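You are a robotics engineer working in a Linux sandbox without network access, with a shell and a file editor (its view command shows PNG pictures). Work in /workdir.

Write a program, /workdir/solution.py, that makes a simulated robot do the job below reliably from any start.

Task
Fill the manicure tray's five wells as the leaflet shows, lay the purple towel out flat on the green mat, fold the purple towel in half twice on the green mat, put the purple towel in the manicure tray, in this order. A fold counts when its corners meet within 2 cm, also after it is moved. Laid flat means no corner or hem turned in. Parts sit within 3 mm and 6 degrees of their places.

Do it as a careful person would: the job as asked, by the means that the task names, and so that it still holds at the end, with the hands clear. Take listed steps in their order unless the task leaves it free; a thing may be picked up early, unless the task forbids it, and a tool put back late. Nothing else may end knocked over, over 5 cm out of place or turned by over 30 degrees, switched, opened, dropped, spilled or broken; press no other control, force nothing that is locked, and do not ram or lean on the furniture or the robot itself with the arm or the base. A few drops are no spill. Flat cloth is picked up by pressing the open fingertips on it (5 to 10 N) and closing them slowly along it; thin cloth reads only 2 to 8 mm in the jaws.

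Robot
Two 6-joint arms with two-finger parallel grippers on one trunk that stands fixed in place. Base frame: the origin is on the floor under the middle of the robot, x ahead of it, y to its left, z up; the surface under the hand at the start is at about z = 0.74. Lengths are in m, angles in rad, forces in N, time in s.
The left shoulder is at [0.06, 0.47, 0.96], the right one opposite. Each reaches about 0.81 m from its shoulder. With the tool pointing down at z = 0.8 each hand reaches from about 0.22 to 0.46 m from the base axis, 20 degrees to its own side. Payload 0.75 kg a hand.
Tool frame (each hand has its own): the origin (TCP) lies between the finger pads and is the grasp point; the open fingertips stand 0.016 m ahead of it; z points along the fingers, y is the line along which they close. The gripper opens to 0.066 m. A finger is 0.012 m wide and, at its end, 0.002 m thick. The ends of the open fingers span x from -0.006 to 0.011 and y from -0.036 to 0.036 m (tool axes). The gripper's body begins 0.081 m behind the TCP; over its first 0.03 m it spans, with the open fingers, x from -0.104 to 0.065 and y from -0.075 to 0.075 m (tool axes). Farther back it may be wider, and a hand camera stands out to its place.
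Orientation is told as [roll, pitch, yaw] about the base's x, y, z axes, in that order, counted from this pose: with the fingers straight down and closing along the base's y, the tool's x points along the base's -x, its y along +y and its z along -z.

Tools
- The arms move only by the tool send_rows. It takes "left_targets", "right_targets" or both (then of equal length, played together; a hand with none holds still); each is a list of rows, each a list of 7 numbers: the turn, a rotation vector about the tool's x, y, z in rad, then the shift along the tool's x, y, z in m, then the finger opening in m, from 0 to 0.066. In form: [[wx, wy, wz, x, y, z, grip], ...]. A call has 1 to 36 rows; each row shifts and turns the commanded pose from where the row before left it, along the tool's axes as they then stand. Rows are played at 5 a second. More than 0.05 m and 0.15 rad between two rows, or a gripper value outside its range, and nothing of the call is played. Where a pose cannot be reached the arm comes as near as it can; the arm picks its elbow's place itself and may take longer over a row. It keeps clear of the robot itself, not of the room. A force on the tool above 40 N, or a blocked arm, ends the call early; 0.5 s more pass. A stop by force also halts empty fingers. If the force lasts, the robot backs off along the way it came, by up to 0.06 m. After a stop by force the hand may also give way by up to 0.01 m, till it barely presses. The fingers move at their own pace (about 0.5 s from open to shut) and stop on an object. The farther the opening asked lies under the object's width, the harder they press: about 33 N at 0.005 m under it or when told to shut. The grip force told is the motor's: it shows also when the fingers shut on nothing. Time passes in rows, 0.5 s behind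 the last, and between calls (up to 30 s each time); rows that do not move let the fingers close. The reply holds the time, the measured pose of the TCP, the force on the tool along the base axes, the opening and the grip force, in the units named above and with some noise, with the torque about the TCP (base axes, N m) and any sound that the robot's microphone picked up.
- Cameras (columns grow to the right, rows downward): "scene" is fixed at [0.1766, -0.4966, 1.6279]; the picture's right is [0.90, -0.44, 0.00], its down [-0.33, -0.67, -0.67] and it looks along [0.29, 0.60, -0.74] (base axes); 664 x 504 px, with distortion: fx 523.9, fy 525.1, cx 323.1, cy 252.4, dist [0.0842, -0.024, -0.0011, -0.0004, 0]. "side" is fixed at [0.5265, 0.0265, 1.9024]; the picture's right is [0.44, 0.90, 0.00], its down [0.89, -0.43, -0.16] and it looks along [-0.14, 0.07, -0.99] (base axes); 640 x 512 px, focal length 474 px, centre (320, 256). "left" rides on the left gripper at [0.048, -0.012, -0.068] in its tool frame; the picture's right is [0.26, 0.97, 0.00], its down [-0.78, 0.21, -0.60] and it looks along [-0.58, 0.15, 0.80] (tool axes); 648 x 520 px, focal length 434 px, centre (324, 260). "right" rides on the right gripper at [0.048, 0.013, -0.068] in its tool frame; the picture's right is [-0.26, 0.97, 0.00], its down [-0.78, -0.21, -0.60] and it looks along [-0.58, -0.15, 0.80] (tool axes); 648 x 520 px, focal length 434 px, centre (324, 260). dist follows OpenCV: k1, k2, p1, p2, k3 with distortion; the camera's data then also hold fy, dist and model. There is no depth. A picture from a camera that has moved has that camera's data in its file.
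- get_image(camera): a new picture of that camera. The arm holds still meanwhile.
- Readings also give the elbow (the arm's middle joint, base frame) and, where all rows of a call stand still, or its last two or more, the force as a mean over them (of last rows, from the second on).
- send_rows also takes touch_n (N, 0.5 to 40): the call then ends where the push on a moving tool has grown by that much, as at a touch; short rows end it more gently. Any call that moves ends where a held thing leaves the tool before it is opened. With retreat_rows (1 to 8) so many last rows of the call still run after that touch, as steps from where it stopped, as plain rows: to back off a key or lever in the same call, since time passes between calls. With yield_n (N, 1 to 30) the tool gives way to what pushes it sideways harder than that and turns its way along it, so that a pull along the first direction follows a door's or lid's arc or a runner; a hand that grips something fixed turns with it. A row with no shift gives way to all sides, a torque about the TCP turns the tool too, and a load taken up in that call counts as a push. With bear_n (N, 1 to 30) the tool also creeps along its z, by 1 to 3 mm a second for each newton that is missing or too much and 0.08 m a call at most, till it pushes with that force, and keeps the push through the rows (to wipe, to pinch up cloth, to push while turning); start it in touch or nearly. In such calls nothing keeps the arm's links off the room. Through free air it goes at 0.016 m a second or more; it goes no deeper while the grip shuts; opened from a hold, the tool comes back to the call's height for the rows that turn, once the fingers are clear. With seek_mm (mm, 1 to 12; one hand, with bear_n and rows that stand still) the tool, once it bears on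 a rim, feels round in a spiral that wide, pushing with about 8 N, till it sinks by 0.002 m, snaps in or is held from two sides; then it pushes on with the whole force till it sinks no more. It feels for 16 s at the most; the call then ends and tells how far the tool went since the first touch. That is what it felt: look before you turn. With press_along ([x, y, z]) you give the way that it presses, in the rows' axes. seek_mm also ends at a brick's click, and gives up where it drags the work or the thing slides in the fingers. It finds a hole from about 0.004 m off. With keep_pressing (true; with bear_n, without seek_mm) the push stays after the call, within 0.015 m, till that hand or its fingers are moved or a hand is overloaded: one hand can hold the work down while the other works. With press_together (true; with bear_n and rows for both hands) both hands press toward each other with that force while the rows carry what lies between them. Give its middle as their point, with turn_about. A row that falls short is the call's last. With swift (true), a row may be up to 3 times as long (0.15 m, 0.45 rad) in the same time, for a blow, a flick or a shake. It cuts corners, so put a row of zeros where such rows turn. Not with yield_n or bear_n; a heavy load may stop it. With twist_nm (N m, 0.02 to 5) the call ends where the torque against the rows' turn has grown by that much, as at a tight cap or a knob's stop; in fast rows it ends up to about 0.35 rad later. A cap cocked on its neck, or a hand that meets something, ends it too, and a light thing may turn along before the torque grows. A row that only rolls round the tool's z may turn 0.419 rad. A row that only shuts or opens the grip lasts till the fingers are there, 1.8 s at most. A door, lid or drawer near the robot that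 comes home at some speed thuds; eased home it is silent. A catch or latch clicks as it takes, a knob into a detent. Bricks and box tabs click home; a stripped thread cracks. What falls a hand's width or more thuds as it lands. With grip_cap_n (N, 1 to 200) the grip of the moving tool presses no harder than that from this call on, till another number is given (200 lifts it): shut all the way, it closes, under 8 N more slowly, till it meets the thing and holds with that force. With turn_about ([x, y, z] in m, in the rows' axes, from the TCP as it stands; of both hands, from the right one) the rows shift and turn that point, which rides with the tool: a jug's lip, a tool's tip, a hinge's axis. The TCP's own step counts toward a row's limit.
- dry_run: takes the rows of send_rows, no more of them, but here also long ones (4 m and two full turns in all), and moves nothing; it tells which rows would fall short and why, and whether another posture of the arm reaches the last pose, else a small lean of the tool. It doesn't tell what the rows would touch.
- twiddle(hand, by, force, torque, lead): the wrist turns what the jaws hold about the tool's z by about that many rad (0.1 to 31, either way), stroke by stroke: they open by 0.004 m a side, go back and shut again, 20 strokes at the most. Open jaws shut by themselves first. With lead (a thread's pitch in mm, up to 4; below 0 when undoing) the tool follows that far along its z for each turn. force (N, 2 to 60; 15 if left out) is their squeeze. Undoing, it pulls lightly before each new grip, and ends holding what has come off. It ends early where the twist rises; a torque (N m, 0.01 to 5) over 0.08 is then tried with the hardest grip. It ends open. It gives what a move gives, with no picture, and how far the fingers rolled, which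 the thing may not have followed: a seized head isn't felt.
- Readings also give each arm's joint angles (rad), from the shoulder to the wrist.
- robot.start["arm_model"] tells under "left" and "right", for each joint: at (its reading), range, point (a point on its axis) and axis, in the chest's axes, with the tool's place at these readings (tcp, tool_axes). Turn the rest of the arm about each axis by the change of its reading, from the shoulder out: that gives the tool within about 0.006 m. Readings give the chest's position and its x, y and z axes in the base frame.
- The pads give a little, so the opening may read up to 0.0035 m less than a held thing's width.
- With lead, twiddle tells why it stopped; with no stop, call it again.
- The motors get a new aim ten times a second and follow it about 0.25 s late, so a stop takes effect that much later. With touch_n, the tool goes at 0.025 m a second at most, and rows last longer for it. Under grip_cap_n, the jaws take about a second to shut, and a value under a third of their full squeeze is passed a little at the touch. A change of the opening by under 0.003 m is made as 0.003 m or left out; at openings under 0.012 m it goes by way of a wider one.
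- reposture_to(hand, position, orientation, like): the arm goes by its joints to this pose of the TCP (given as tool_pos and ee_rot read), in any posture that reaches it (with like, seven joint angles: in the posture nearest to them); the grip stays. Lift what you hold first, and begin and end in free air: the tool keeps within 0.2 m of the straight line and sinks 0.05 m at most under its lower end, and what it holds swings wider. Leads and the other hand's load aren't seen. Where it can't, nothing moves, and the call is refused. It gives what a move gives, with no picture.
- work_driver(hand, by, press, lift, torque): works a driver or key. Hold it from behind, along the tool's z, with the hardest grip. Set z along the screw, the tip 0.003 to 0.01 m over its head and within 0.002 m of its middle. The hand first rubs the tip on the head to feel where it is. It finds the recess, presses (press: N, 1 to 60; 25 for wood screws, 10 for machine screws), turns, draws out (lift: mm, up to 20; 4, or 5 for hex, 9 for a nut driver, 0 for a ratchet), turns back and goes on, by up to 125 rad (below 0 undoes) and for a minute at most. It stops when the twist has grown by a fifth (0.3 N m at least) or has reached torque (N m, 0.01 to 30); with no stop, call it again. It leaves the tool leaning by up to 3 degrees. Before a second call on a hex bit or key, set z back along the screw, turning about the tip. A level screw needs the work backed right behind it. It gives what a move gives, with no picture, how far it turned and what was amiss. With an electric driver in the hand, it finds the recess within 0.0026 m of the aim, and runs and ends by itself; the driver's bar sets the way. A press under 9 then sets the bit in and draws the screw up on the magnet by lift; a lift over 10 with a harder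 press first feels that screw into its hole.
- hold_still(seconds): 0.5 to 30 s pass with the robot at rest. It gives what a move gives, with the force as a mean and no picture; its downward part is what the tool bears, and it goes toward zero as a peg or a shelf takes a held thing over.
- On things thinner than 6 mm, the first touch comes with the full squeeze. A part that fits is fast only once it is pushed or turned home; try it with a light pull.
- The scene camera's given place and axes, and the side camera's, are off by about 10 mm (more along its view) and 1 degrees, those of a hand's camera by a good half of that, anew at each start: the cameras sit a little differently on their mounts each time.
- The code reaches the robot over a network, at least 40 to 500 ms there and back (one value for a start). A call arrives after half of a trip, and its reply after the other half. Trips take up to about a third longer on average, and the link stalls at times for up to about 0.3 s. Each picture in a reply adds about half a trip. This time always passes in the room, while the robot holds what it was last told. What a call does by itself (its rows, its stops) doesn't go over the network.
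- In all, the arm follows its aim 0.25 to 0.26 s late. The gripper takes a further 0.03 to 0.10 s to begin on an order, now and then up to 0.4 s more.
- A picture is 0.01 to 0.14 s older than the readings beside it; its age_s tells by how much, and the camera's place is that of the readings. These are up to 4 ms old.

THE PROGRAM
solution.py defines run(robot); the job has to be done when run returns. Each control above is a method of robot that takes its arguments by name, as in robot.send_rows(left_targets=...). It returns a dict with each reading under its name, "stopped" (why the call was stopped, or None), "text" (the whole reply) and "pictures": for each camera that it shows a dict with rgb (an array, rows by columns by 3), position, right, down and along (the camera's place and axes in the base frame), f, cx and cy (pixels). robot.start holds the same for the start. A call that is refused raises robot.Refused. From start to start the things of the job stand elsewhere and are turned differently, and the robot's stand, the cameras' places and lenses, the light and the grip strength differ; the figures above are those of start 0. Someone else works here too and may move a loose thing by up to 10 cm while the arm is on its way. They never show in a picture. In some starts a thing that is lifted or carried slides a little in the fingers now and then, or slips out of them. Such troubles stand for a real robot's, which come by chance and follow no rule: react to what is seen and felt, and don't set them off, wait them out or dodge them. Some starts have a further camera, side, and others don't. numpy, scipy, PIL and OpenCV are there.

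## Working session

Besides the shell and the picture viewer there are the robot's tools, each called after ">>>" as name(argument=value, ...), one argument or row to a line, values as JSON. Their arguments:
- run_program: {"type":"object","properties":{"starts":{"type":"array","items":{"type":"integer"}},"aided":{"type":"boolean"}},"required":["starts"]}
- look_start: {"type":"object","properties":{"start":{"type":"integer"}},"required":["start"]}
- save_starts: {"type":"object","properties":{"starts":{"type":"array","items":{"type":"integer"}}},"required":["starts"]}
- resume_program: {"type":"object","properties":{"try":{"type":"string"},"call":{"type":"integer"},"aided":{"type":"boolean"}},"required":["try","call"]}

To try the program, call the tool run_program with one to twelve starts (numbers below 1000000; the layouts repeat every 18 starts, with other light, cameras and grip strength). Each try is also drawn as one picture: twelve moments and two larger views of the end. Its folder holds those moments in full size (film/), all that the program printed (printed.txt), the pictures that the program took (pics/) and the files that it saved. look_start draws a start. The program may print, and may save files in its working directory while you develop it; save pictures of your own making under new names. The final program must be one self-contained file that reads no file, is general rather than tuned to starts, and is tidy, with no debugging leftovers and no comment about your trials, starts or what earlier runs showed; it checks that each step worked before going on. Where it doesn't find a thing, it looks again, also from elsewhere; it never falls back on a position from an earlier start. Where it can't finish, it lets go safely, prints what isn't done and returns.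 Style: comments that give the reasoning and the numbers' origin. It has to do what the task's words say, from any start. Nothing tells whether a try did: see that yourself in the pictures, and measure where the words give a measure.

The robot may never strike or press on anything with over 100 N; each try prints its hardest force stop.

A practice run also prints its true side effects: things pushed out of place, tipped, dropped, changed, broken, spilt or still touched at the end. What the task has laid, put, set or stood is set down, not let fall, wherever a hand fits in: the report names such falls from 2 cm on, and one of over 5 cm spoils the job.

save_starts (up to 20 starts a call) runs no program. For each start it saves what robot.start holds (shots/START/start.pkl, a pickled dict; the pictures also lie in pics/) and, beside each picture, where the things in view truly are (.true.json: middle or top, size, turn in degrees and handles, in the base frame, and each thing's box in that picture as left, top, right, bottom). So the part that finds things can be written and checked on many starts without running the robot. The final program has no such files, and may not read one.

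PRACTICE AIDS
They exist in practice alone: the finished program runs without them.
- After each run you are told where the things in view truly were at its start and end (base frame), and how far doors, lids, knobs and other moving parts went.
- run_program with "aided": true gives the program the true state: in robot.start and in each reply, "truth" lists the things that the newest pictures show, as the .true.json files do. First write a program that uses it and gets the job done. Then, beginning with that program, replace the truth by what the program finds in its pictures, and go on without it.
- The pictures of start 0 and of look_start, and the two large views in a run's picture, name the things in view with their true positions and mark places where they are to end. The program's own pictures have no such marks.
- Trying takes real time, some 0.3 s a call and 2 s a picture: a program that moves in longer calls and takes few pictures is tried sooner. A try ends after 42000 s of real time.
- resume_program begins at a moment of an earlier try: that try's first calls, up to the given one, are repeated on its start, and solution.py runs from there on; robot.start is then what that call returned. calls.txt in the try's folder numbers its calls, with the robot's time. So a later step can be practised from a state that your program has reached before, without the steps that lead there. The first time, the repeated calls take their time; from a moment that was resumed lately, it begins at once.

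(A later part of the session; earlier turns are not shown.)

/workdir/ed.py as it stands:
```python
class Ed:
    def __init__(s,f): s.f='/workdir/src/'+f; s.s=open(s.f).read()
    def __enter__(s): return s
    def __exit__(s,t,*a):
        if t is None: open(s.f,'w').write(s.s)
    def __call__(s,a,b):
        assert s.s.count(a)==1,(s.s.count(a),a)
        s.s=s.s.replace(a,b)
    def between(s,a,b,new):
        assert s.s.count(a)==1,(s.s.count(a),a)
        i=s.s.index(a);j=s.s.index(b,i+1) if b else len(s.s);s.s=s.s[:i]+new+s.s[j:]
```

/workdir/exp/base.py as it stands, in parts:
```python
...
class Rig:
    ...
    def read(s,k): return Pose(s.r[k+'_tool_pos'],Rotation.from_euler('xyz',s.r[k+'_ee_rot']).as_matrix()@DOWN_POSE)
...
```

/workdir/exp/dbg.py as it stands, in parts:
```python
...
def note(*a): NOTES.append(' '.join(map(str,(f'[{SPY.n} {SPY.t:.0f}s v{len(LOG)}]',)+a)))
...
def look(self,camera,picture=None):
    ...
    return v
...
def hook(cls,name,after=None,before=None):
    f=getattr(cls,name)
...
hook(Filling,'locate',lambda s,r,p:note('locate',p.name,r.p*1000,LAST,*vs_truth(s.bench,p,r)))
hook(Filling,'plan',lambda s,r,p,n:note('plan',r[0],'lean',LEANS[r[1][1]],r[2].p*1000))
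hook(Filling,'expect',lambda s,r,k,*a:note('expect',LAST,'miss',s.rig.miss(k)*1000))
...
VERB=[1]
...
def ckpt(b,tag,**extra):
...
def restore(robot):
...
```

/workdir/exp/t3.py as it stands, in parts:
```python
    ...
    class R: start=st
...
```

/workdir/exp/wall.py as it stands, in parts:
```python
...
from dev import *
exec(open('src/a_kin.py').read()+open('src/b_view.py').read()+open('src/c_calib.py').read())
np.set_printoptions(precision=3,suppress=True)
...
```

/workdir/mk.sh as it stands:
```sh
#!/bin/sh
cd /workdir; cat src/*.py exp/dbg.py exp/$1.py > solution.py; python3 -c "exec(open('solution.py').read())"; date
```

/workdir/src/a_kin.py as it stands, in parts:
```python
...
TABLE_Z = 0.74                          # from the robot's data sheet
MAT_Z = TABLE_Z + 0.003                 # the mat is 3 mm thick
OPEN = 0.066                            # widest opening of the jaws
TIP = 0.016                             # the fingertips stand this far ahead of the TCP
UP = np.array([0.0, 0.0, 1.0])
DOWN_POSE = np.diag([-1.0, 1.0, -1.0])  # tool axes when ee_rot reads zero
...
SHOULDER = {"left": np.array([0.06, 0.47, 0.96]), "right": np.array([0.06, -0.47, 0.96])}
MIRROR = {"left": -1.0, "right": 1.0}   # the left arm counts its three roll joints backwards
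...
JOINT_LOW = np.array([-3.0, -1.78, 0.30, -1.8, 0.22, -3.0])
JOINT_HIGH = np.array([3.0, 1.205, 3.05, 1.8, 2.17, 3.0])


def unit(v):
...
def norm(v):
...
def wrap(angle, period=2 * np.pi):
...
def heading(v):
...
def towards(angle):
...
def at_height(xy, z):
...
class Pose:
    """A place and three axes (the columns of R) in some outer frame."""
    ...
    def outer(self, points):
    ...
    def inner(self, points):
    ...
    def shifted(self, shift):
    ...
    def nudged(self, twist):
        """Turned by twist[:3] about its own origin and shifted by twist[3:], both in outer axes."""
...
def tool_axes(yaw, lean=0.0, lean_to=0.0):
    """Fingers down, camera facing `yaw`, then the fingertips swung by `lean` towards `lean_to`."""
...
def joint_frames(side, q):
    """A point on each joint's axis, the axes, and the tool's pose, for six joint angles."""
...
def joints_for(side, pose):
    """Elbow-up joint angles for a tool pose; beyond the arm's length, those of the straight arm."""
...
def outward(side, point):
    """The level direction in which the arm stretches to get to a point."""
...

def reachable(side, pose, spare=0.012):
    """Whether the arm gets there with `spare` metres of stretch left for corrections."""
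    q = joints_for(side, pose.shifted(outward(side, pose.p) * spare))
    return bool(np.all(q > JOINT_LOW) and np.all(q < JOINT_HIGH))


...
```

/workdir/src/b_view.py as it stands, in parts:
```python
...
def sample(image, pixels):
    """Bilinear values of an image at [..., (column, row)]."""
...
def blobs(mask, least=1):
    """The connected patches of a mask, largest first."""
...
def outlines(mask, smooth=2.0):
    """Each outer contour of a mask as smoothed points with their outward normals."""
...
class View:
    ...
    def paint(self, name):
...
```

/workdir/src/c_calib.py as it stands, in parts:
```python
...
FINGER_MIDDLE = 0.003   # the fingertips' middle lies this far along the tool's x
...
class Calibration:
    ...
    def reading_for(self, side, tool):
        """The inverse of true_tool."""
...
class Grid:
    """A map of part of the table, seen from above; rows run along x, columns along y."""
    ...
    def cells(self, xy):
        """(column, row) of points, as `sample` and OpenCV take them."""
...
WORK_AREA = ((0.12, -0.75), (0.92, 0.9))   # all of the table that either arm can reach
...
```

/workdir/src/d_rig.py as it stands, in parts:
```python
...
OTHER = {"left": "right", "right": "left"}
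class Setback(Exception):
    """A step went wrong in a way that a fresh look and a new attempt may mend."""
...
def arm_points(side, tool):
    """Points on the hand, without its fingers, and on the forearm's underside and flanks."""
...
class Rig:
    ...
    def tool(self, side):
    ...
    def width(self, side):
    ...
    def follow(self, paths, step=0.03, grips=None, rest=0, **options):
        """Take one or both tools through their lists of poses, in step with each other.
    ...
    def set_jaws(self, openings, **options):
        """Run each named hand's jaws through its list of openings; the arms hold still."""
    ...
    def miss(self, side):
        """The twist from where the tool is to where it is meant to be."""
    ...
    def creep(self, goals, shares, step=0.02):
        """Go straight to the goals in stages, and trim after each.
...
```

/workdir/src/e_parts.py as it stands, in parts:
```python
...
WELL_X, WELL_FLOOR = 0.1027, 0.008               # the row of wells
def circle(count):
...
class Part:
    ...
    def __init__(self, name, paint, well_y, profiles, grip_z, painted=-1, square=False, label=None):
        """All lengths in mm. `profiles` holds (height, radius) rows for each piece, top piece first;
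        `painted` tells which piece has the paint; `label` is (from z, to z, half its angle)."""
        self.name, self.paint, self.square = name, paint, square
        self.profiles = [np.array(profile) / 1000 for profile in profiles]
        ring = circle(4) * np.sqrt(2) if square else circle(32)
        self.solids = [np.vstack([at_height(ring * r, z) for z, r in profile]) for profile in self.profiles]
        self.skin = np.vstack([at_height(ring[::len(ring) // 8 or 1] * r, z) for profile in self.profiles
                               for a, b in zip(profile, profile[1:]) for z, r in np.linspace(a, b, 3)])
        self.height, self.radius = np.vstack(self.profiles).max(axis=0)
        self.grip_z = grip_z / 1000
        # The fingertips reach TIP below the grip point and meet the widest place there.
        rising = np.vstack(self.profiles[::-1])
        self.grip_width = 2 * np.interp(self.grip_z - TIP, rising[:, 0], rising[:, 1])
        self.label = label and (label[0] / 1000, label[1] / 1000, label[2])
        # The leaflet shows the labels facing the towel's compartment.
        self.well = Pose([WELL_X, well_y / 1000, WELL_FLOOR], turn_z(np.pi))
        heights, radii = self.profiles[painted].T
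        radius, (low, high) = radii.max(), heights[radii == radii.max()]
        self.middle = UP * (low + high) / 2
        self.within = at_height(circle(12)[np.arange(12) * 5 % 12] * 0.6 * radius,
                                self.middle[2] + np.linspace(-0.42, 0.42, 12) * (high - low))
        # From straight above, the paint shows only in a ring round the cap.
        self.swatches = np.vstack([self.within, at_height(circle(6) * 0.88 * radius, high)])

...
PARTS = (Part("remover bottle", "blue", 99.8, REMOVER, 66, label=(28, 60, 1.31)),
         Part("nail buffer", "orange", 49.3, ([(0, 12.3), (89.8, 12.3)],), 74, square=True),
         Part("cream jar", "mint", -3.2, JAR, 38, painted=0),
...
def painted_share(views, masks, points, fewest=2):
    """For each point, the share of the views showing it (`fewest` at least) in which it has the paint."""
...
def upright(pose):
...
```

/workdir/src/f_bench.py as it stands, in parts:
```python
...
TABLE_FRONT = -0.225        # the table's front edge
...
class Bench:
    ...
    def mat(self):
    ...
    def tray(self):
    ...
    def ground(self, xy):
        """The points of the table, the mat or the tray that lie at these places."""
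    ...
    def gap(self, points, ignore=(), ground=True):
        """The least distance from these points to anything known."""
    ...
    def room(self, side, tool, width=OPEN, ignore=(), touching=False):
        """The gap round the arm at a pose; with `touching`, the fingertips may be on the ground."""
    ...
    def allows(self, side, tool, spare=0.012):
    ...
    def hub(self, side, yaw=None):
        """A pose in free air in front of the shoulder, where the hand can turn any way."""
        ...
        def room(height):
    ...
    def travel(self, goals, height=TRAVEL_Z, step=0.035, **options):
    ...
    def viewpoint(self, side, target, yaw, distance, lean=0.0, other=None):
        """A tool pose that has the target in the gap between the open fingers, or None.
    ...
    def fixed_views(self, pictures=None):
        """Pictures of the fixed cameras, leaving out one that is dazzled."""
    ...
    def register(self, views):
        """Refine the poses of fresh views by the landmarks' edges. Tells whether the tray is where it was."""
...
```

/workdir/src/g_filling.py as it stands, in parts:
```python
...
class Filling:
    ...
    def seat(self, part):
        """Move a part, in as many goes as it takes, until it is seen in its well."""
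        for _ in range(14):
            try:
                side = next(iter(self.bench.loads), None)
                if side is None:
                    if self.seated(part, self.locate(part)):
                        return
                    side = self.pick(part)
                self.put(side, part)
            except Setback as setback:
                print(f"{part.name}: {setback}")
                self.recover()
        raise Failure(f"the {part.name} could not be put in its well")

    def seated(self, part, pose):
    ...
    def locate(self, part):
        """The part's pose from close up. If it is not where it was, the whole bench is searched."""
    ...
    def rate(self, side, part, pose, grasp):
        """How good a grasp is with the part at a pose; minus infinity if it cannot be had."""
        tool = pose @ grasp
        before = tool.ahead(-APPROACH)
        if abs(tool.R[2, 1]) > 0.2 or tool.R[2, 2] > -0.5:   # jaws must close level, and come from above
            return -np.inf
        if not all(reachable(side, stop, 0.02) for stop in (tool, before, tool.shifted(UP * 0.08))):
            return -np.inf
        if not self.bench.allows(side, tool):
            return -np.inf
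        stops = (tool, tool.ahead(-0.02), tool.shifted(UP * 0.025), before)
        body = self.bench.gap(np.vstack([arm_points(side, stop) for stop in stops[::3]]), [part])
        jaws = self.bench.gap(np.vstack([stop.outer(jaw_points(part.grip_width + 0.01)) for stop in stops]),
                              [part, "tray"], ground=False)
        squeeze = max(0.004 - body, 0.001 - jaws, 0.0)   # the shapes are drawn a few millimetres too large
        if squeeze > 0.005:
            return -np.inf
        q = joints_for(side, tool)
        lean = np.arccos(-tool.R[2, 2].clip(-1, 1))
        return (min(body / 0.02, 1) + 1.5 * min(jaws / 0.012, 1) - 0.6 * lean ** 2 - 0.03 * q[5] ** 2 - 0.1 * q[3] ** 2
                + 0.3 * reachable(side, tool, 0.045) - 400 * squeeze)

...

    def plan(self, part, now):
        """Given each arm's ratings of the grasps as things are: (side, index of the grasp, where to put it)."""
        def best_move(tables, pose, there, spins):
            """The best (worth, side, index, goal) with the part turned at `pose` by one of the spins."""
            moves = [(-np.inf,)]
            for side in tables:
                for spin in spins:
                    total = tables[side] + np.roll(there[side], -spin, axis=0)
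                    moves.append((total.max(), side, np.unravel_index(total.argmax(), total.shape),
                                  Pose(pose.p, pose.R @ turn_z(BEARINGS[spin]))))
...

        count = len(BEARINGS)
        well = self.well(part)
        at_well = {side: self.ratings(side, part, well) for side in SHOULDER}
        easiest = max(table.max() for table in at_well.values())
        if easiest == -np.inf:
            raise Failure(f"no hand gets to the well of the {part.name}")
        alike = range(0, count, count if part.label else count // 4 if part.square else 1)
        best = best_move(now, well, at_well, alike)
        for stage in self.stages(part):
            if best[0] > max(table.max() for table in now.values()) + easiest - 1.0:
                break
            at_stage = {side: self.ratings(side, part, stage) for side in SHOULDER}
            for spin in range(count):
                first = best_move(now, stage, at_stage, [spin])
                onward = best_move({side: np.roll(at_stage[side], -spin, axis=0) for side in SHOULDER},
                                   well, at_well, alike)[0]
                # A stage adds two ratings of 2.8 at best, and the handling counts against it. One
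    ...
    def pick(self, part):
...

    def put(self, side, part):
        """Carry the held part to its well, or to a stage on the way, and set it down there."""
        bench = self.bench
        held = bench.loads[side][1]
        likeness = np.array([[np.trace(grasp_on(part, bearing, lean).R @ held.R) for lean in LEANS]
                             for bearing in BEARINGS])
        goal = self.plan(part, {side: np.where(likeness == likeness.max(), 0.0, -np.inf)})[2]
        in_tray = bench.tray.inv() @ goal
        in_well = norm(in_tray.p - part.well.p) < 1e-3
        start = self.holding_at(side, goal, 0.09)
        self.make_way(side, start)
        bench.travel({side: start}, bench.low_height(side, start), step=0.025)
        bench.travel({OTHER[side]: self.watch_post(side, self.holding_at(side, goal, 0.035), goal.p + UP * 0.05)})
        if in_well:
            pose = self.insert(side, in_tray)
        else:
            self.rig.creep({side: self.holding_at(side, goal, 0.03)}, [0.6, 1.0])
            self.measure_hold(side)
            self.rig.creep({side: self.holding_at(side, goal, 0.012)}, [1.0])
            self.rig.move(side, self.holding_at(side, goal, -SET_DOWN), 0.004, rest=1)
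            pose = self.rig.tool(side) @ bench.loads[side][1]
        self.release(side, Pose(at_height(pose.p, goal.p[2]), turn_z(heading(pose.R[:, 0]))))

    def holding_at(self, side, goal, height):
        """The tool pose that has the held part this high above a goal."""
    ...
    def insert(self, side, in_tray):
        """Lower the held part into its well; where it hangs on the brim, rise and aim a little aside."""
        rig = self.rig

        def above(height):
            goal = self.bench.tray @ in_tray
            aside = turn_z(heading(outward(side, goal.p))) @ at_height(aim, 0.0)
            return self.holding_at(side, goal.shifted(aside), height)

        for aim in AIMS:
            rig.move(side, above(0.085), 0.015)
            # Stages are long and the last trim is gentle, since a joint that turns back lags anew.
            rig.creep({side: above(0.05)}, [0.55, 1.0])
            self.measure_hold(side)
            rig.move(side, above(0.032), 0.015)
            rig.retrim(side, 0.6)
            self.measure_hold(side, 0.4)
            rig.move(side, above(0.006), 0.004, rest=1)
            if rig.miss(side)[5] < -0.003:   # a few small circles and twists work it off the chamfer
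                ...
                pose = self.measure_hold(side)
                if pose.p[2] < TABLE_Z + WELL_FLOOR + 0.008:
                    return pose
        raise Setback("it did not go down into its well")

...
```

```bash
cd /workdir && python3 - <<'E'
from ed import Ed
with Ed('e_parts.py') as r:
    r('''        ring = circle(4) * np.sqrt(2) if square else circle(32)''','''        ring = 0.88 * np.sign(circle(16)) + 0.12 * circle(16) if square else circle(32)   # rounded corners''')
    r('[(0, 12.3), (89.8, 12.3)]','[(0, 12.2), (89.8, 12.2)]')
    r('ring[::len(ring) // 8 or 1]','ring[::len(ring) // 8]')
with Ed('a_kin.py') as r:
    r('''JOINT_HIGH = np.array([3.0, 1.205, 3.05, 1.8, 2.17, 3.0])
''','''JOINT_HIGH = np.array([3.0, 1.205, 3.05, 1.8, 2.17, 3.0])
WRIST_RESERVE = np.array([0, 0, 0, 0.6, 0.0, 0.1]), np.array([0, 0, 0, 0.6, 0.13, 0.1])
''')
    r('''WRIST_RESERVE = np.array([0, 0, 0, 0.6, 0.0, 0.1]), np.array([0, 0, 0, 0.6, 0.13, 0.1])
''','''RESERVE = np.array([0, 0, 0, 0.6, 0.06, 0.1])   # planned poses leave this much more for corrections
''')
    r.between('def reachable(',None,'''def reachable(side, pose, spare=0.012, reserve=0.0):
    """Whether the arm gets there with `spare` metres of stretch left for corrections."""
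    q = joints_for(side, pose.shifted(outward(side, pose.p) * spare))
    return bool(np.all(q > JOINT_LOW - reserve) and np.all(q < JOINT_HIGH + reserve))


def within_reach(side, pose):
    """The pose itself, or else one that is drawn in and turned towards an easy lean as little as need be."""
    if reachable(side, pose, 0.0, RESERVE):
        return pose
    way = outward(side, pose.p)
    swing = np.cross(pose.R[:, 2], unit(0.7 * way - UP))
    for amount in np.linspace(0.1, 3.0, 60) ** 2:
        for back, share in ((0.05, 0.0), (0.0, 1.0), (0.035, 0.7)):
            nearer = pose.nudged(np.r_[swing * min(share * amount, 1.2), -way * back * amount])
            if reachable(side, nearer, 0.0, RESERVE):
                return nearer
    return joint_frames(side, np.clip(joints_for(side, pose), JOINT_LOW, JOINT_HIGH))[2]
''')
with Ed('g_filling.py') as r:
    r('''                + 0.3 * reachable(side, tool, 0.045) - 400 * squeeze)''','''                + 0.3 * reachable(side, tool, 0.045) - 3 * max(0.4 - q[4], 0.0) - 400 * squeeze)''')
    r('''        for _ in range(14):
            try:
                side = next(iter(self.bench.loads), None)
                if side is None:
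                    if self.seated(part, self.locate(part)):
                        return
                    side = self.pick(part)
                self.put(side, part)
''','''        for _ in range(16):
            try:
                if self.bench.loads:   # still in the hand after a setback: set it down for a new grip
                    self.put(next(iter(self.bench.loads)), part, direct=False)
                if self.seated(part, self.locate(part)):
                    return
                self.put(self.pick(part), part)
''')
    r('''    def plan(self, part, now):
        """Given each arm's ratings of the grasps as things are: (side, index of the grasp, where to put it)."""''','''    def plan(self, part, now, direct=True):
        """Given each arm's ratings of the grasps as things are: (side, index of the grasp, where to put it)."""''')
    r('''        best = best_move(now, well, at_well, alike)
''','''        best = best_move(now, well, at_well, alike if direct else ())
''')
    r('    def put(self, side, part):','    def put(self, side, part, direct=True):')
    r('''        goal = self.plan(part, {side: np.where(likeness == likeness.max(), 0.0, -np.inf)})[2]''','''        goal = self.plan(part, {side: 100 * (likeness - likeness.max())}, direct)[2]''')
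    r('''            return self.holding_at(side, goal.shifted(aside), height)
''','''            tool = self.holding_at(side, goal.shifted(aside), 0.0)
            if (not reachable(side, rig.cal.reading_for(side, tool), 0.0, RESERVE)
                    or self.bench.gap(arm_points(side, tool)) < -0.004):
                raise Setback("it has shifted in the fingers")
            return tool.shifted(UP * height)
''')
    r('''                if pose.p[2] < TABLE_Z + WELL_FLOOR + 0.008:
''','''                if norm(self.bench.tray.inner(pose.p) - in_tray.p) < 0.008 and upright(pose):
''')
s=open('exp/dbg.py').read()
s=s.replace("lambda s,r,p,n:note('plan'","lambda s,r,*a:note('plan'")
open('exp/dbg.py','w').write(s)
E
cat exp/t3.py | head -30; time python3 - < exp/t3.py | cut -c1-200
```

```text
from dev import *
import time
G={};exec(lib(),G);globals().update(G)
np.set_printoptions(precision=2,suppress=True,linewidth=200)
NM=dict(zip(PARTS,['remover bottle','nail buffer block','cuticle cream jar','red polish bottle','pink polish bottle']))
for s in range(18):
    st,T=load(s)
    class R: start=st
    rig=Rig(R);b=Bench(rig);f=Filling(b);t=time.time()
    if any(n not in T for n in NM.values()): print(s,'missing');continue
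    tr=T['manicure tray'];rig.cal.put('mat',np.r_[T['green matT']['top'][:2],0]);rig.cal.put('tray',np.r_[tr['centre'][:2],np.radians(tr['yaw'])])
    for p in PARTS:b.places[p]=Pose(at_height(T[NM[p]]['centre'],.74),turn_z(np.radians(T[NM[p]]['yaw']-90)))
    out=''
    for p in PARTS:
        out+=' |'+p.name[:3]
        for k in range(3):
            now={k:f.ratings(k,p,b.places[p]) for k in SHOULDER}
            try: side,(i,j),goal=f.plan(p,now)
            except Setback: out+=' FAIL(%.1f,%.1f)'%(max(x.max() for x in now.values()),f.ratings('left',p,f.well(p)).max());break
            out+=' %s%.1f(%.1f,%.1f)'%(side[0],LEANS[j],now[side][i,j],f.rate(side,p,goal,grasp_on(p,BEARINGS[i],LEANS[j])));b.places[p]=goal
            if f.seated(p,goal):break
        b.places[p]=f.well(p)
    print(s,out,'%.0fs'%(time.time()-t))
0  |rem l-0.2(2.8,2.6) |nai r0.4(2.7,2.7) l-0.4(2.7,2.6) |cre l-0.2(2.7,2.7) |red l0.0(2.8,2.8) |pin r0.4(2.6,2.7) l0.0(2.8,2.8) 8s
1  |rem l0.4(2.3,2.4) |nai r-0.6(2.6,2.4) l0.2(2.8,2.8) |cre l0.0(2.8,2.8) |red l0.0(2.7,2.7) |pin r0.6(2.5,2.6) l0.0(2.8,2.8) 9s
2  |rem l-0.6(2.6,2.4) |nai r-0.7(2.5,2.3) l0.6(2.5,1.8) |cre l-0.6(2.6,2.2) |red l0.6(2.4,2.6) |pin r0.4(2.6,2.7) l0.6(2.6,2.6) 8s
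3  |rem l-0.2(2.8,2.7) l0.7(2.3,2.2) |nai r0.4(2.6,2.7) l0.7(2.4,1.4) |cre l-0.8(2.4,1.2) |red l0.0(2.8,2.8) l0.7(2.3,2.2) |pin r0.4(2.6,2.7) l0.7(2.3,2.2) 12s
4  |rem l0.0(2.8,2.8) l0.7(2.3,2.2) |nai l0.8(2.1,1.3) |cre l-0.7(2.5,1.5) |red l-0.7(2.5,2.0) |pin l0.0(2.8,2.8) l0.7(2.3,2.2) 10s
5  |rem l-0.4(2.7,2.5) |nai r0.6(2.5,2.6) l0.4(2.6,1.9) |cre l-0.4(2.7,2.5) |red l-0.4(2.6,2.6) |pin r-0.6(2.6,2.4) l0.4(2.7,2.7) 7s
6  |rem l-0.4(2.7,2.6) |nai r-0.6(2.6,2.5) l0.2(2.8,1.9) |cre l-0.4(2.7,2.6) |red l-0.2(2.7,2.6) |pin r-0.4(2.7,2.5) l0.2(2.8,2.8) 8s
7  |rem l-0.4(2.7,2.5) |nai r0.4(2.6,2.7) l-0.6(2.6,2.2) |cre l-0.4(2.7,2.6) |red l-0.2(2.7,2.6) |pin r-0.4(2.7,2.5) l0.2(2.8,2.8) 10s
8  |rem l-0.7(2.5,2.0) |nai r-0.6(2.6,2.4) l0.7(2.3,1.4) |cre l-0.7(2.5,1.5) |red l-0.6(2.5,2.1) |pin r-0.6(2.6,2.4) l0.7(2.3,2.0) 8sTraceback (most recent call last):
  File "<stdin>", line 18, in <module>
  File "<string>", line 1591, in plan
Failure: no hand gets to the well of the cream jar

real	1m23.434s
user	1m23.290s
sys	0m0.168s
```

```bash
cd /workdir && sed -i 's/{side: 100 \* (likeness/{side: 1000 * (likeness/' src/g_filling.py && cat > src/h_cloth.py <<'E'


# ======================================================================================
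# Seeing and holding cloth
# ======================================================================================

TOWEL = np.array([0.30, 0.40])               # measured on the flat towel
LAYER = 0.004                                # its thickness
NIP = np.array([FINGER_MIDDLE, 0.0, TIP])    # where cloth leaves the jaws, in the tool's frame


class Footprint:
    """The ground that the towel covers: the places that look purple in every view that shows them."""

    def __init__(self, views, z=MAT_Z + LAYER / 2):
        self.views, self.grid = views, Grid(*WORK_AREA, 0.002)
        masks = [ndimage.binary_fill_holes(view.paint("purple")) for view in views]
        patches = blobs(painted_share(views, masks, at_height(self.grid.xy, z)) > 0.85, 300)
        if not patches:
            raise Setback("the towel is not to be seen there")
        self.mask = ndimage.binary_fill_holes(patches[0])
        self.points = self.grid.xy[self.mask]
        self.area = len(self.points) * self.grid.cell ** 2
        self.outline = self.grid.points(outlines(self.mask, 1.0)[0][0])

    def corners(self, reach=14):
        """The outline's pointed places as (point, direction into the cloth, angle), sharpest first."""
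        ring = self.outline
        before, after = (unit(np.roll(ring, shift, axis=0) - ring) for shift in (reach, -reach))
        inward = unit(before + after)
        convex = sample(self.mask.view(np.uint8), self.grid.cells(ring + 0.008 * inward)) > 0.5
        angles = np.where(convex, np.arccos(np.clip((before * after).sum(axis=1), -1, 1)), np.pi)
        peaks = np.flatnonzero((angles == ndimage.minimum_filter1d(angles, reach + 1, mode="wrap")) & (angles < 2.7))
        return [(ring[i], inward[i], angles[i]) for i in sorted(peaks, key=angles.__getitem__)]


class Hands:
    """Pinching, carrying and letting go of cloth. Places are those of the nip between the fingertips."""

    def __init__(self, bench):
        self.bench, self.rig = bench, bench.rig
        self.holding = set()

    def nip(self, side):
        return self.rig.aim[side].outer(NIP)

    def yaw(self, side):
        """Where the hand's camera would face if the fingers were swung straight down."""
        R = self.rig.aim[side].R
        upright = tool_axes(0.0, np.arccos(np.clip(-R[2, 2], -1, 1)), heading(R[:, 2])) @ DOWN_POSE
        return heading(-upright.T @ R[:, 0])

    def pose_at(self, side, point, yaw, lean=(0.0, 0.0), spare=0.01):
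        """The hand with its nip at a point and its fingers swung by the level vector `lean`,
        and by as much more outward as it takes to get there."""
        for extra in np.arange(0, 1.5, 0.04):
            swing = np.add(lean, extra * outward(side, point)[:2])
            R = tool_axes(yaw, norm(swing), heading(swing))
            tool = Pose(point - R @ NIP, R)
            if self.bench.allows(side, tool, spare):
                return tool
        raise Setback("the towel would have to go beyond the arm's reach")

    def pinch_pose(self, side, edge, inward, bite, slack=0.5, layers=1):
        """The best (cost, pose) with one fingertip `bite` inside an edge and the other just outside it."""
        best = (np.inf, None)
        for off in np.linspace(-slack, slack, 1 + 2 * int(np.ceil(slack / 0.13))):
            across = heading(inward) + off
            point = self.bench.ground(edge + inward * bite - towards(across) * (bite + 0.008) / 2)
            bearing = heading(outward(side, point))
            yaw = bearing + wrap(across + np.pi / 2 - bearing, np.pi)
            for lean in np.arange(0, 0.8, 0.06):
                cost = abs(off) + 0.6 * lean ** 2
                R = tool_axes(yaw, lean, yaw)
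                tool = Pose(point - R @ NIP, R)
                if (cost < best[0] and self.bench.allows(side, tool, 0.008)
                        and self.bench.room(side, tool, bite, ["tray"], touching=True) > 0.004):
                    best = (cost, tool)
        return best

    def pinch(self, grips, bite=0.03, slack=0.5, layers=1):
        """Take hold of the cloth's edge with each named hand; `grips` gives (point, inward direction)."""
        rig = self.rig
        tools = {side: self.pinch_pose(side, *grip, bite, slack, layers)[1] for side, grip in grips.items()}
        if None in tools.values():
            raise Setback("that part of the towel is out of reach")
        opening = bite + 0.008
        self.bench.travel({side: tool.shifted(UP * 0.08) for side, tool in tools.items()}, TABLE_Z + 0.14,
                          grips={side: opening for side in tools})
        rig.creep({side: tool.shifted(UP * 0.025) for side, tool in tools.items()}, [0.5, 1.0])
        pressed = {side: tool.shifted(-UP * (0.001 + 0.025 * norm((tool.p - SHOULDER[side])[:2]) ** 2))
                   for side, tool in tools.items()}
        rig.follow({side: [tool] for side, tool in pressed.items()}, 0.008)
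        self.spy("down", tools)
        sweeps = {side: tool.R[:, 1] * np.sign(tool.R[:2, 1] @ grips[side][1]) * opening / 2
                  for side, tool in tools.items()}
        rig.follow({side: [pressed[side].shifted(sweeps[side])] for side in tools}, 0.002,
                   grips={side: 0.0 for side in tools}, rest=2, grip_cap_n=200)
        self.holding |= set(tools)
        self.spy("shut", tools)
        rig.follow({side: [tool.shifted(sweeps[side] + UP * 0.04)] for side, tool in tools.items()}, 0.012)
        self.spy("up", tools)

    def spy(self, tag, sides):
        pass

    def carry(self, paths, yaws=None, leans=None, step=0.025, rest=0):
        """Take the nips through their lists of points, turning evenly to the given yaws and leans."""
        poses = {}
        for side, path in paths.items():
            line = np.vstack([self.nip(side), path])
            shares = np.linspace(0, 1, 1 + len(path) * max(1, 8 // len(path)))[1:]
            points = np.array([np.interp(shares, np.linspace(0, 1, len(line)), axis) for axis in line.T]).T
            # Counted from the arm's own direction, the yaw never passes through the wrist's stop.
            first = wrap(self.yaw(side) - heading(outward(side, line[0])))
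            last = wrap(yaws[side] - heading(outward(side, line[-1]))) if yaws else first
            lean = np.asarray(leans[side] if leans else (0.0, 0.0))
            poses[side] = [self.pose_at(side, point, heading(outward(side, point)) + first + share * (last - first),
                                        share * lean) for point, share in zip(points, shares)]
        self.rig.follow(poses, step, rest=rest)

    def let_go(self, backs):
        """Open the named hands and draw each away along its level direction, then up."""
        rig = self.rig
        rig.set_jaws({side: [0.022] for side in backs})
        self.holding -= set(backs)
        self.spy("open", backs)
        self.carry({side: [self.nip(side) + at_height(0.02 * back, 0.03), self.nip(side) + at_height(0.02 * back, 0.09)]
                    for side, back in backs.items()}, step=0.015)
        rig.set_jaws({side: [OPEN] for side in backs})

    def look_at(self, point, distance=0.4, turns=(0.6, -0.6), sides=None):
        """Views of the cloth round a point, by the free hands and the fixed cameras."""
        bench, views = self.bench, []
        sides = [side for side in sides or SHOULDER if side not in self.holding]
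        for offset in turns:
            goals = {}
            for side in sides:
                other = goals.get(OTHER[side], bench.hub(OTHER[side]) if OTHER[side] in sides else self.rig.aim[OTHER[side]])
                posts = (bench.viewpoint(side, point, heading(outward(side, point)) + offset, distance + more, 0.1, other)
                         for more in (0, 0.08, 0.16))
                goals[side] = next(filter(None, posts), bench.hub(side))
            bench.travel(goals, rest=1)
            views += [self.rig.look(side) for side in sides]
        views += bench.fixed_views()
        bench.register(views)
        return views
E
cat >> exp/dbg.py <<'E'
def tw():
    t=TRUTH.get('purple towel')
    return '' if not t else ' '.join(','.join('%d'%round(x*1000-(740 if i==2 else 0)) for i,x in enumerate(c)) for c in t['own_corners'])+' open %s top %d'%(t['lies_open'],t['top_z']*1000-740)
SPYPICS=[1]
def _spy(s,tag,sides):
    if SPYPICS:
        for k in sides: s.rig.look(k)
    note('  ',tag,*['%s w%.1f f%.0f miss%s F%s'%(k[0],s.rig.width(k)*1000,s.rig.reply[k+'_finger_force'],s.rig.miss(k)[3:]*1000,s.rig.reply[k+'_contact_force']) for k in sides],tw())
Hands.spy=_spy
def _fpr(s,r,views,*a):
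    for v in views: v.entry['pts']=[(at_height(s.outline[::2],MAT_Z+.002),(0,255,255))]
    note('footprint %.4f'%s.area,*['%d,%d:%d'%(*(c[0]*1000),np.degrees(c[2])) for c in s.corners()[:7]],'|',tw())
hook(Footprint,'__init__',_fpr)
E
cat > exp/e6.py <<'E'
def hang(h,side):
    b=h.bench;o=OTHER[side];m=MIRROR[side]
    top=np.array([b.mat.p[0]-.12,-.03*m,1.30])
    b.travel({o:b.hub(o)})
    p=h.nip(side)
    h.carry({side:[at_height(.7*p+.3*top,1.0),top]},{side:heading(outward(side,top))+1.5*m},step=.03,rest=3)
    views=[]
    for dx,dy in((-.13,.36),(.13,.3)):
        q=np.array([.4+dx,dy*m,.95]);a=heading(top-q)
        b.travel({o:h.pose_at(o,q,a,.55*towards(a))},rest=1);views.append(b.rig.look(o))
    views+=b.fixed_views()
    xy=Grid(top-.14,top+.14,.008).xy.reshape(-1,2)
    P=np.vstack([at_height(xy,z) for z in np.arange(.75,1.12,.008)])
    P=P[painted_share(views,[v.paint('purple') for v in views],P)>.9]
    tip=P[P[:,2].argmin()];note('tip',tip*1000-[0,0,740],tw())
    for v in views: v.entry['pts']=[([tip],(0,255,255))]
    return norm(tip-h.nip(side))
def trail(h,side,L):
    b=h.bench;m=MIRROR[side];x=b.mat.p[0]-.11
    h.carry({side:[[x,.04*m,MAT_Z+L+.01],[x,-.08*m,MAT_Z+L-.04],[x,-.2*m,MAT_Z+L-.11],[x,-(.03+.5*L)*m,MAT_Z+.6*L]]},step=.02)
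    c=np.array([x,-.05*m,MAT_Z])
    f=Footprint(h.look_at(c,.28))
    return max(f.corners(),key=lambda c:norm(c[0]-h.nip(side)[:2]))
@spied
def run(robot):
    b,tag,ex=restore(robot);h=Hands(b);VERB.clear()
    c=at_height(TRUTH['purple towel']['centre'],.74)
    f=Footprint(h.look_at(c,.35,(1.2,0,-1.2),['right']))
    c=min(f.corners(),key=lambda c:abs(c[2]-1.6)+h.pinch_pose('right',c[0],c[1],.03,1.2)[0])
    side='right';h.pinch({side:c[:2]},slack=1.2)
    for i in range(3):
        L=hang(h,side);note('L',L)
        c=trail(h,side,L);o=OTHER[side]
        h.pinch({o:c[:2]},slack=1.5)
        if L>.43:break
        h.let_go({side:np.zeros(2)});side=o
    ckpt(b,'diag',L=L)
E
./mk.sh e6
```

```text
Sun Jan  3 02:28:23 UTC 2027
```

>>> resume_program(
  try="010_start5",
  call=266,
  aided=true,
)

```text
start 5: the program ran to its end; ended at 496 s after 41 calls; force stops 0; side effects: man towel is still touched; picture: runs/011_start5/film.png
truly, at the start (base frame, m): manicure tray middle [0.559, 0.52, 0.751], turned -3.0 degrees; red polish bottle middle [0.359, 0.629, 0.775], turned 39.0 degrees; remover bottle middle [0.343, 0.471, 0.789], turned -26.0 degrees; cuticle cream jar middle [0.32, 0.401, 0.76], turned 110.0 degrees; pink polish bottle middle [0.371, -0.231, 0.775], turned -52.0 degrees; nail buffer block middle [0.407, -0.166, 0.785], turned -103.0 degrees; purple towel middle [0.572, -0.206, 0.761], its own corners [[0.533, -0.09, 0.76], [0.516, -0.24, 0.743], [0.626, -0.323, 0.743], [0.591, -0.155, 0.783]], 26% lying open; green mat top [0.511, 0.12, 0.743], turned 90.0 degrees; manicure tray top [0.528, 0.521, 0.746], turned 87.0 degrees
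truly, at the end (base frame, m): manicure tray middle [0.557, 0.519, 0.751], turned -2.0 degrees; red polish bottle middle [0.658, 0.458, 0.783], turned -94.0 degrees; remover bottle middle [0.665, 0.614, 0.797], turned -93.0 degrees; cuticle cream jar middle [0.661, 0.512, 0.768], turned -13.0 degrees; pink polish bottle middle [0.656, 0.411, 0.783], turned -93.0 degrees; nail buffer block middle [0.663, 0.565, 0.793], turned -90.0 degrees; purple towel middle [0.42, -0.221, 0.819], its own corners [[0.362, -0.217, 0.995], [0.356, -0.109, 0.746], [0.42, -0.099, 0.764], [0.392, -0.18, 0.8]], 22% lying open; green mat top [0.511, 0.12, 0.743], turned 90.0 degrees; manicure tray top [0.526, 0.521, 0.746], turned 88.0 degrees; white round bead middle [0.506, -0.49, 0.753], turned -90.0 degrees; gold flat bead middle [0.556, -0.49, 0.75], turned -90.0 degrees; purple round bead middle [0.456, -0.54, 0.753], turned -90.0 degrees; black round bead middle [0.506, -0.54, 0.753], turned -90.0 degrees; red round bead middle [0.556, -0.54, 0.753], turned -90.0 degrees
[41 496s v19] end real 537 cpu 5 MB 219
```

```bash
cd /workdir; d=$(ls -d runs/* | tail -1); echo $d; sed 's/  */ /g' $d/notes.txt
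```

```text
runs/011_start5
[0 0s v0] restored filled 436.2 436.2 0.0
[8 445s v5] footprint 0.0290 514,-102:62 586,-332:89 496,-150:92 548,-317:98 586,-100:109 670,-177:140 500,-197:140 | 533,-90,20 516,-240,3 626,-323,3 591,-155,43 open 0.26 top 73
[13 454s v6] down r w39.0 f0 miss[ -4.4 -3.8 -17.1] F[-11.2, -7.2, 22.3] 535,-94,24 517,-239,3 625,-323,3 592,-155,43 open 0.26 top 67
[15 457s v7] shut r w5.1 f24 miss[ -4.7 -6.6 -17.6] F[-13.5, -8.8, 21.0] 539,-93,23 517,-239,3 625,-323,3 593,-154,44 open 0.26 top 67
[17 459s v8] up r w4.5 f22 miss[ 4.5 0.4 20.2] F[12.4, 9.6, -5.9] 530,-100,29 514,-245,3 626,-323,3 591,-157,42 open 0.27 top 65
[25 470s v12] tip [ 384.4 -114. 122. ] 348,-10,532 405,22,185 395,-105,104 464,0,336 open 0.11 top 553
[25 470s v12] L 0.44599999999999995
[32 484s v16] footprint 0.0228 352,-114:83 435,-82:94 336,-189:116 430,-269:122 529,-179:132 519,-223:133 | 362,-217,255 354,-110,6 437,-78,6 393,-179,60 open 0.24 top 270
[37 492s v17] down l w38.4 f0 miss[ -4.4 4.1 -18.2] F[-4.7, 9.7, 14.0] 362,-217,255 355,-109,6 439,-88,14 393,-179,60 open 0.23 top 270
[39 494s v18] shut l w2.9 f21 miss[ -6.4 0.4 -18.5] F[-4.7, 14.5, 14.9] 362,-217,255 357,-109,6 431,-107,18 394,-179,60 open 0.22 top 270
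[41 496s v19] up l w2.5 f33 miss[ 4.8 -7. 28.8] F[0.0, -0.1, -6.4] 362,-217,255 356,-109,6 420,-99,24 392,-180,59 open 0.22 top 270
[41 496s v19] CKPT diag
[41 496s v19] end real 537 cpu 5 MB 219
```

```bash
cd /workdir && C=1 python3 show.py 4 0.62 011_5 0 1 2 5 6 7 8 9 12 13 14 15 16 17 18
```

```text
(no output)
```

View /workdir/v/m.png

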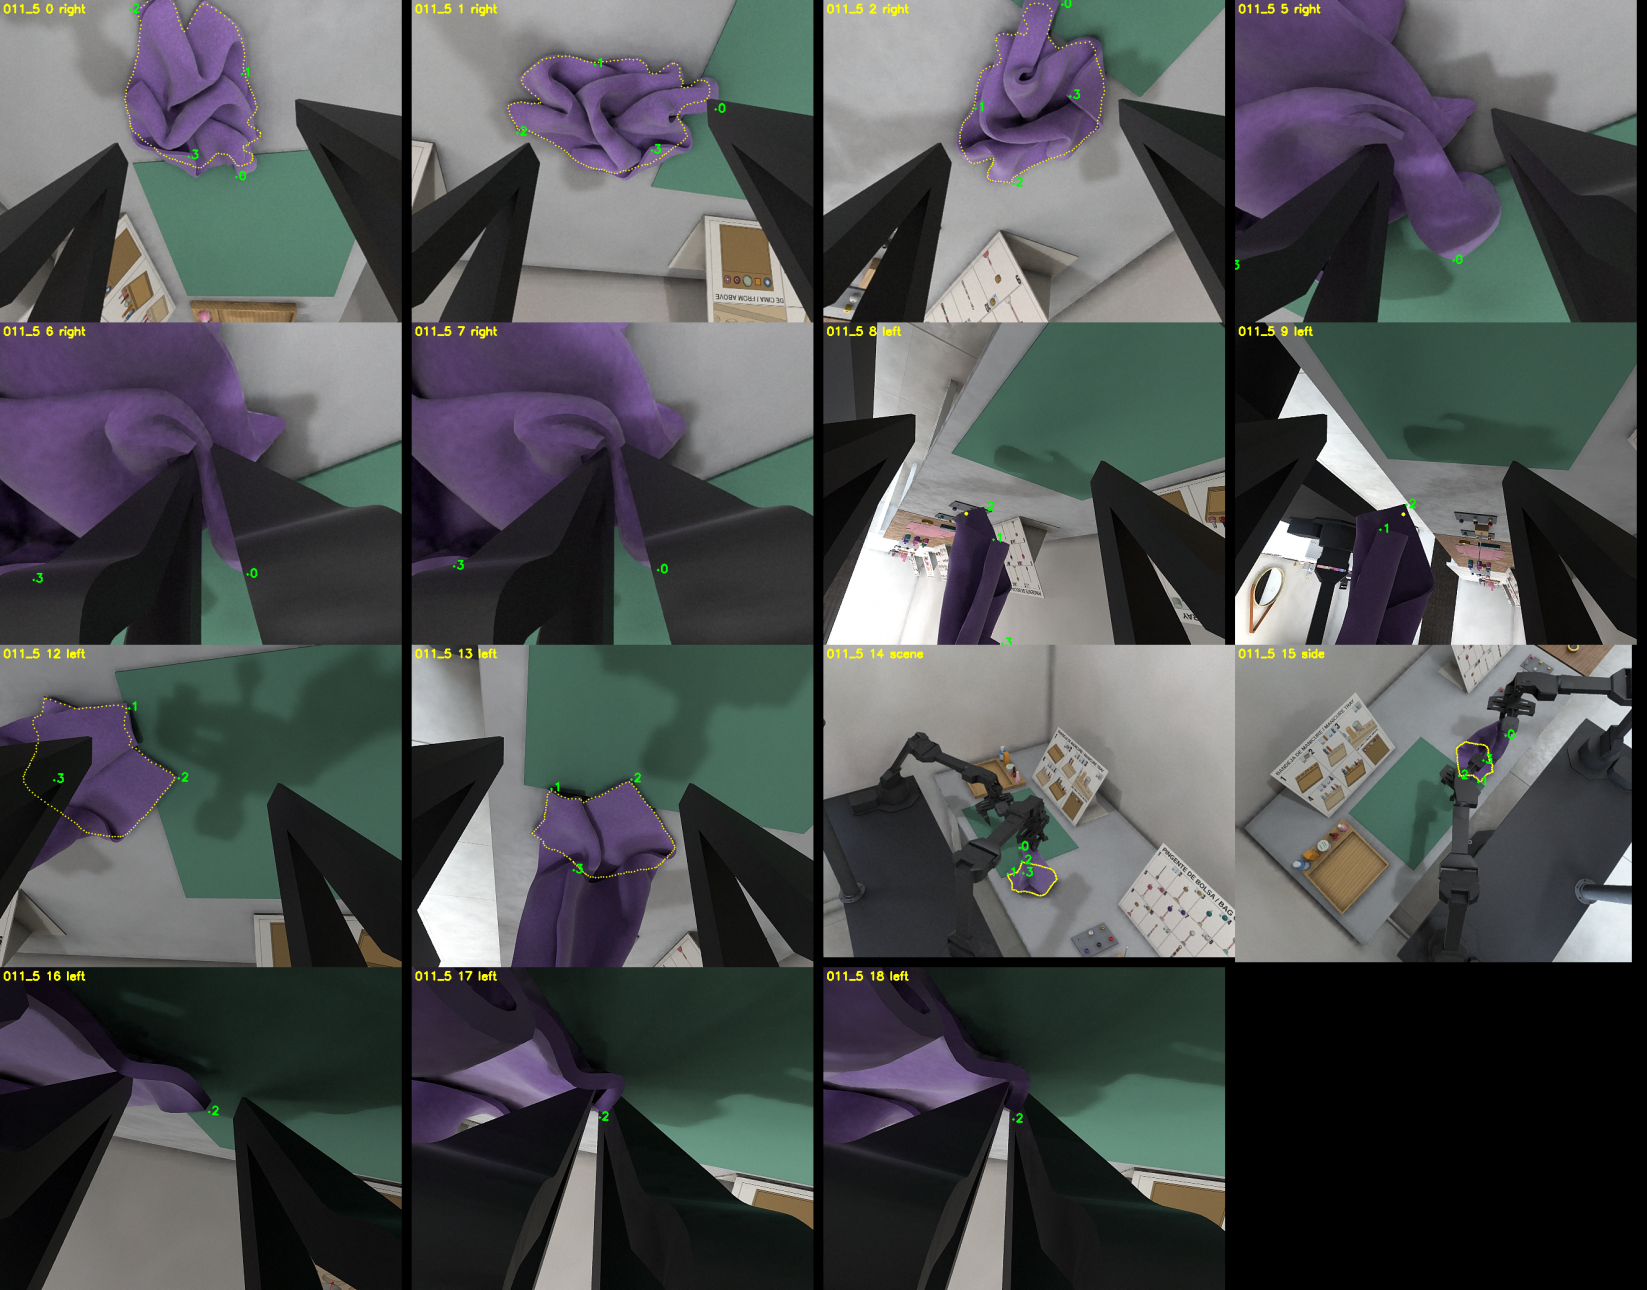

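```bash
cd /workdir && tail -2 runs/011_start5/calls.txt; python3 - <<'E'
from ed import Ed
with Ed('h_cloth.py') as r:
    r('def pinch_pose(self, side, edge, inward, bite, slack=0.5, layers=1):','def pinch_pose(self, side, edge, inward, bite, slack=0.5, facing=None):')
    r('''            bearing = heading(outward(side, point))
            yaw = bearing + wrap(across + np.pi / 2 - bearing, np.pi)
            for lean in np.arange(0, 0.8, 0.06):
''','''            bearing = heading(outward(side, point)) if facing is None else facing
            yaw = bearing + wrap(across + np.pi / 2 - bearing, np.pi)
            for lean in np.arange(0, 0.8, 0.06) * np.sign(towards(yaw) @ outward(side, point)[:2]):
''')
    r('def pinch(self, grips, bite=0.03, slack=0.5, layers=1):','def pinch(self, grips, bite=0.03, slack=0.5, facing=None):')
    r('bite, slack, layers)[1]','bite, slack, facing and facing * MIRROR[side])[1]')
s=open('exp/e6.py').read()
s=s[:s.index('@spied')].replace("[[x,.04*m,MAT_Z+L+.01],[x,-.08*m,MAT_Z+L-.04],[x,-.2*m,MAT_Z+L-.11],[x,-(.03+.5*L)*m,MAT_Z+.6*L]]","[[x,.09*m,MAT_Z+L+.0],[x,-.03*m,MAT_Z+L-.05],[x,-.13*m,MAT_Z+L-.11],[x,-(.45*L)*m,MAT_Z+.6*L]]")
s+='''
def drape(h,span,L,y0,x1,yaw0,yaw1):
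    b=h.bench;fr=b.mat.p[0]+TABLE_FRONT;x0=max(fr-.03,.23)
    def P(*pts): return {k:[[x,y0-MIRROR[k]*s/2,MAT_Z+z] for x,s,z in pts] for k in SHOULDER}
    def Y(a): return {k:a*MIRROR[k] for k in SHOULDER}
    h.carry({k:[at_height(h.nip(k),MAT_Z+.3)] for k in SHOULDER})
    h.carry(P((.42,span-.1,L+.12),(.42,span,L+.08)),Y(yaw0),rest=2)
    b.fixed_views();h.spy('stretched',SHOULDER)
    h.carry(P((x0,span,L+.05)),Y(yaw0),rest=2)
    r1=x1-fr
    arc=[(x0,span,L-.05)]+[(fr+(L-.05+s*(r1-L+.05))*np.sin(s*np.pi/2),span,(L-.05+s*(r1-L+.05))*np.cos(s*np.pi/2)) for s in (.2,.4,.6,.75,.9)]
    h.carry(P(*arc),Y(yaw1),step=.018)
    h.carry(P((x1,span,.006)),Y(yaw1),step=.01)
    h.spy('laid',SHOULDER)
def flat_view(h,x):
    return Footprint(h.look_at(np.array([x,h.bench.mat.p[1]-.03,MAT_Z]),.45))
@spied
def run(robot):
    b,tag,ex=restore(robot);h=Hands(b);VERB.clear()
    c=at_height(TRUTH['purple towel']['centre'],.74)
    f=Footprint(h.look_at(c,.35,(1.2,0,-1.2),['right']))
    c=min(f.corners(),key=lambda c:abs(c[2]-1.6)+h.pinch_pose('right',c[0],c[1],.03,1.2)[0])
    side='right';h.pinch({side:c[:2]},slack=1.2)
    for i in range(3):
        L=hang(h,side);note('L',L)
        c=trail(h,side,L);o=OTHER[side]
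        h.pinch({o:c[:2]},slack=1.5)
        if L>.43:break
        h.let_go({side:np.zeros(2)});side=o
    ckpt(b,'diag',L=L)
    mx,my=b.mat.p[:2]
    drape(h,.42,.24,.05,mx+.06,.4,.4)
    ckpt(b,'W')
    h.let_go({'left':np.array([0,1.])})
    f=Footprint(h.look_at(np.array([mx-.08,.06,MAT_Z]),.35))
    c=min(f.corners(),key=lambda c:norm(c[0]-[mx-.2,.13]))
    h.pinch({'left':c[:2]},facing=1.6)
    drape(h,.35,.29,my-.015,mx+.115,1.57,.8)
    h.let_go({k:unit([1,-MIRROR[k]]) for k in SHOULDER})
    f=flat_view(h,mx)
    ckpt(b,'lay1')
    h.pinch({k:min(f.corners(),key=lambda c:norm(c[0]-[mx-.18,my-.21*MIRROR[k]]))[:2] for k in SHOULDER},facing=2.3)
    drape(h,.365,.29,my-.015,mx+.115,1.57,.8)
    h.let_go({k:unit([1,-MIRROR[k]]) for k in SHOULDER})
    f=flat_view(h,mx)
    ckpt(b,'lay2')
'''
open('exp/e6.py','w').write(s)
E
./mk.sh e6
```

```text
306 496.2 s send_rows
307 496.3 s get_image
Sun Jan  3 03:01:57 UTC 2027
```

>>> resume_program(
  try="010_start5",
  call=266,
  aided=true,
)

```text
start 5: the program ran to its end; ended at 573 s after 99 calls; force stops 0; side effects: none; picture: runs/012_start5/film.png
truly, at the start (base frame, m): manicure tray middle [0.559, 0.52, 0.751], turned -3.0 degrees; red polish bottle middle [0.359, 0.629, 0.775], turned 39.0 degrees; remover bottle middle [0.343, 0.471, 0.789], turned -26.0 degrees; cuticle cream jar middle [0.32, 0.401, 0.76], turned 110.0 degrees; pink polish bottle middle [0.371, -0.231, 0.775], turned -52.0 degrees; nail buffer block middle [0.407, -0.166, 0.785], turned -103.0 degrees; purple towel middle [0.572, -0.206, 0.761], its own corners [[0.533, -0.09, 0.76], [0.516, -0.24, 0.743], [0.626, -0.323, 0.743], [0.591, -0.155, 0.783]], 26% lying open; green mat top [0.511,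 0.12, 0.743], turned 90.0 degrees; manicure tray top [0.528, 0.521, 0.746], turned 87.0 degrees
truly, at the end (base frame, m): manicure tray middle [0.557, 0.519, 0.751], turned -2.0 degrees; red polish bottle middle [0.658, 0.458, 0.783], turned -94.0 degrees; remover bottle middle [0.665, 0.614, 0.797], turned -93.0 degrees; cuticle cream jar middle [0.661, 0.512, 0.768], turned -13.0 degrees; pink polish bottle middle [0.656, 0.411, 0.783], turned -93.0 degrees; nail buffer block middle [0.663, 0.565, 0.793], turned -90.0 degrees; purple towel middle [0.593, 0.093, 0.755], its own corners [[0.42, 0.238, 0.747], [0.552, 0.151, 0.76], [0.648, -0.07, 0.746], [0.678, 0.23, 0.76]], 39% lying open; green mat top [0.511, 0.12, 0.743], turned 90.0 degrees; manicure tray top [0.526, 0.521, 0.746], turned 88.0 degrees
^^^^^^^^^^^^^^^^^^^^^^^^^^^^^^^^^^^^^^
  File "solution.py", line 1838, in pinch
    raise Setback("that part of the towel is out of reach")
<run_path>.Setback: that part of the towel is out of reach

[99 572s v47] end real 555 cpu 11 MB 237
```

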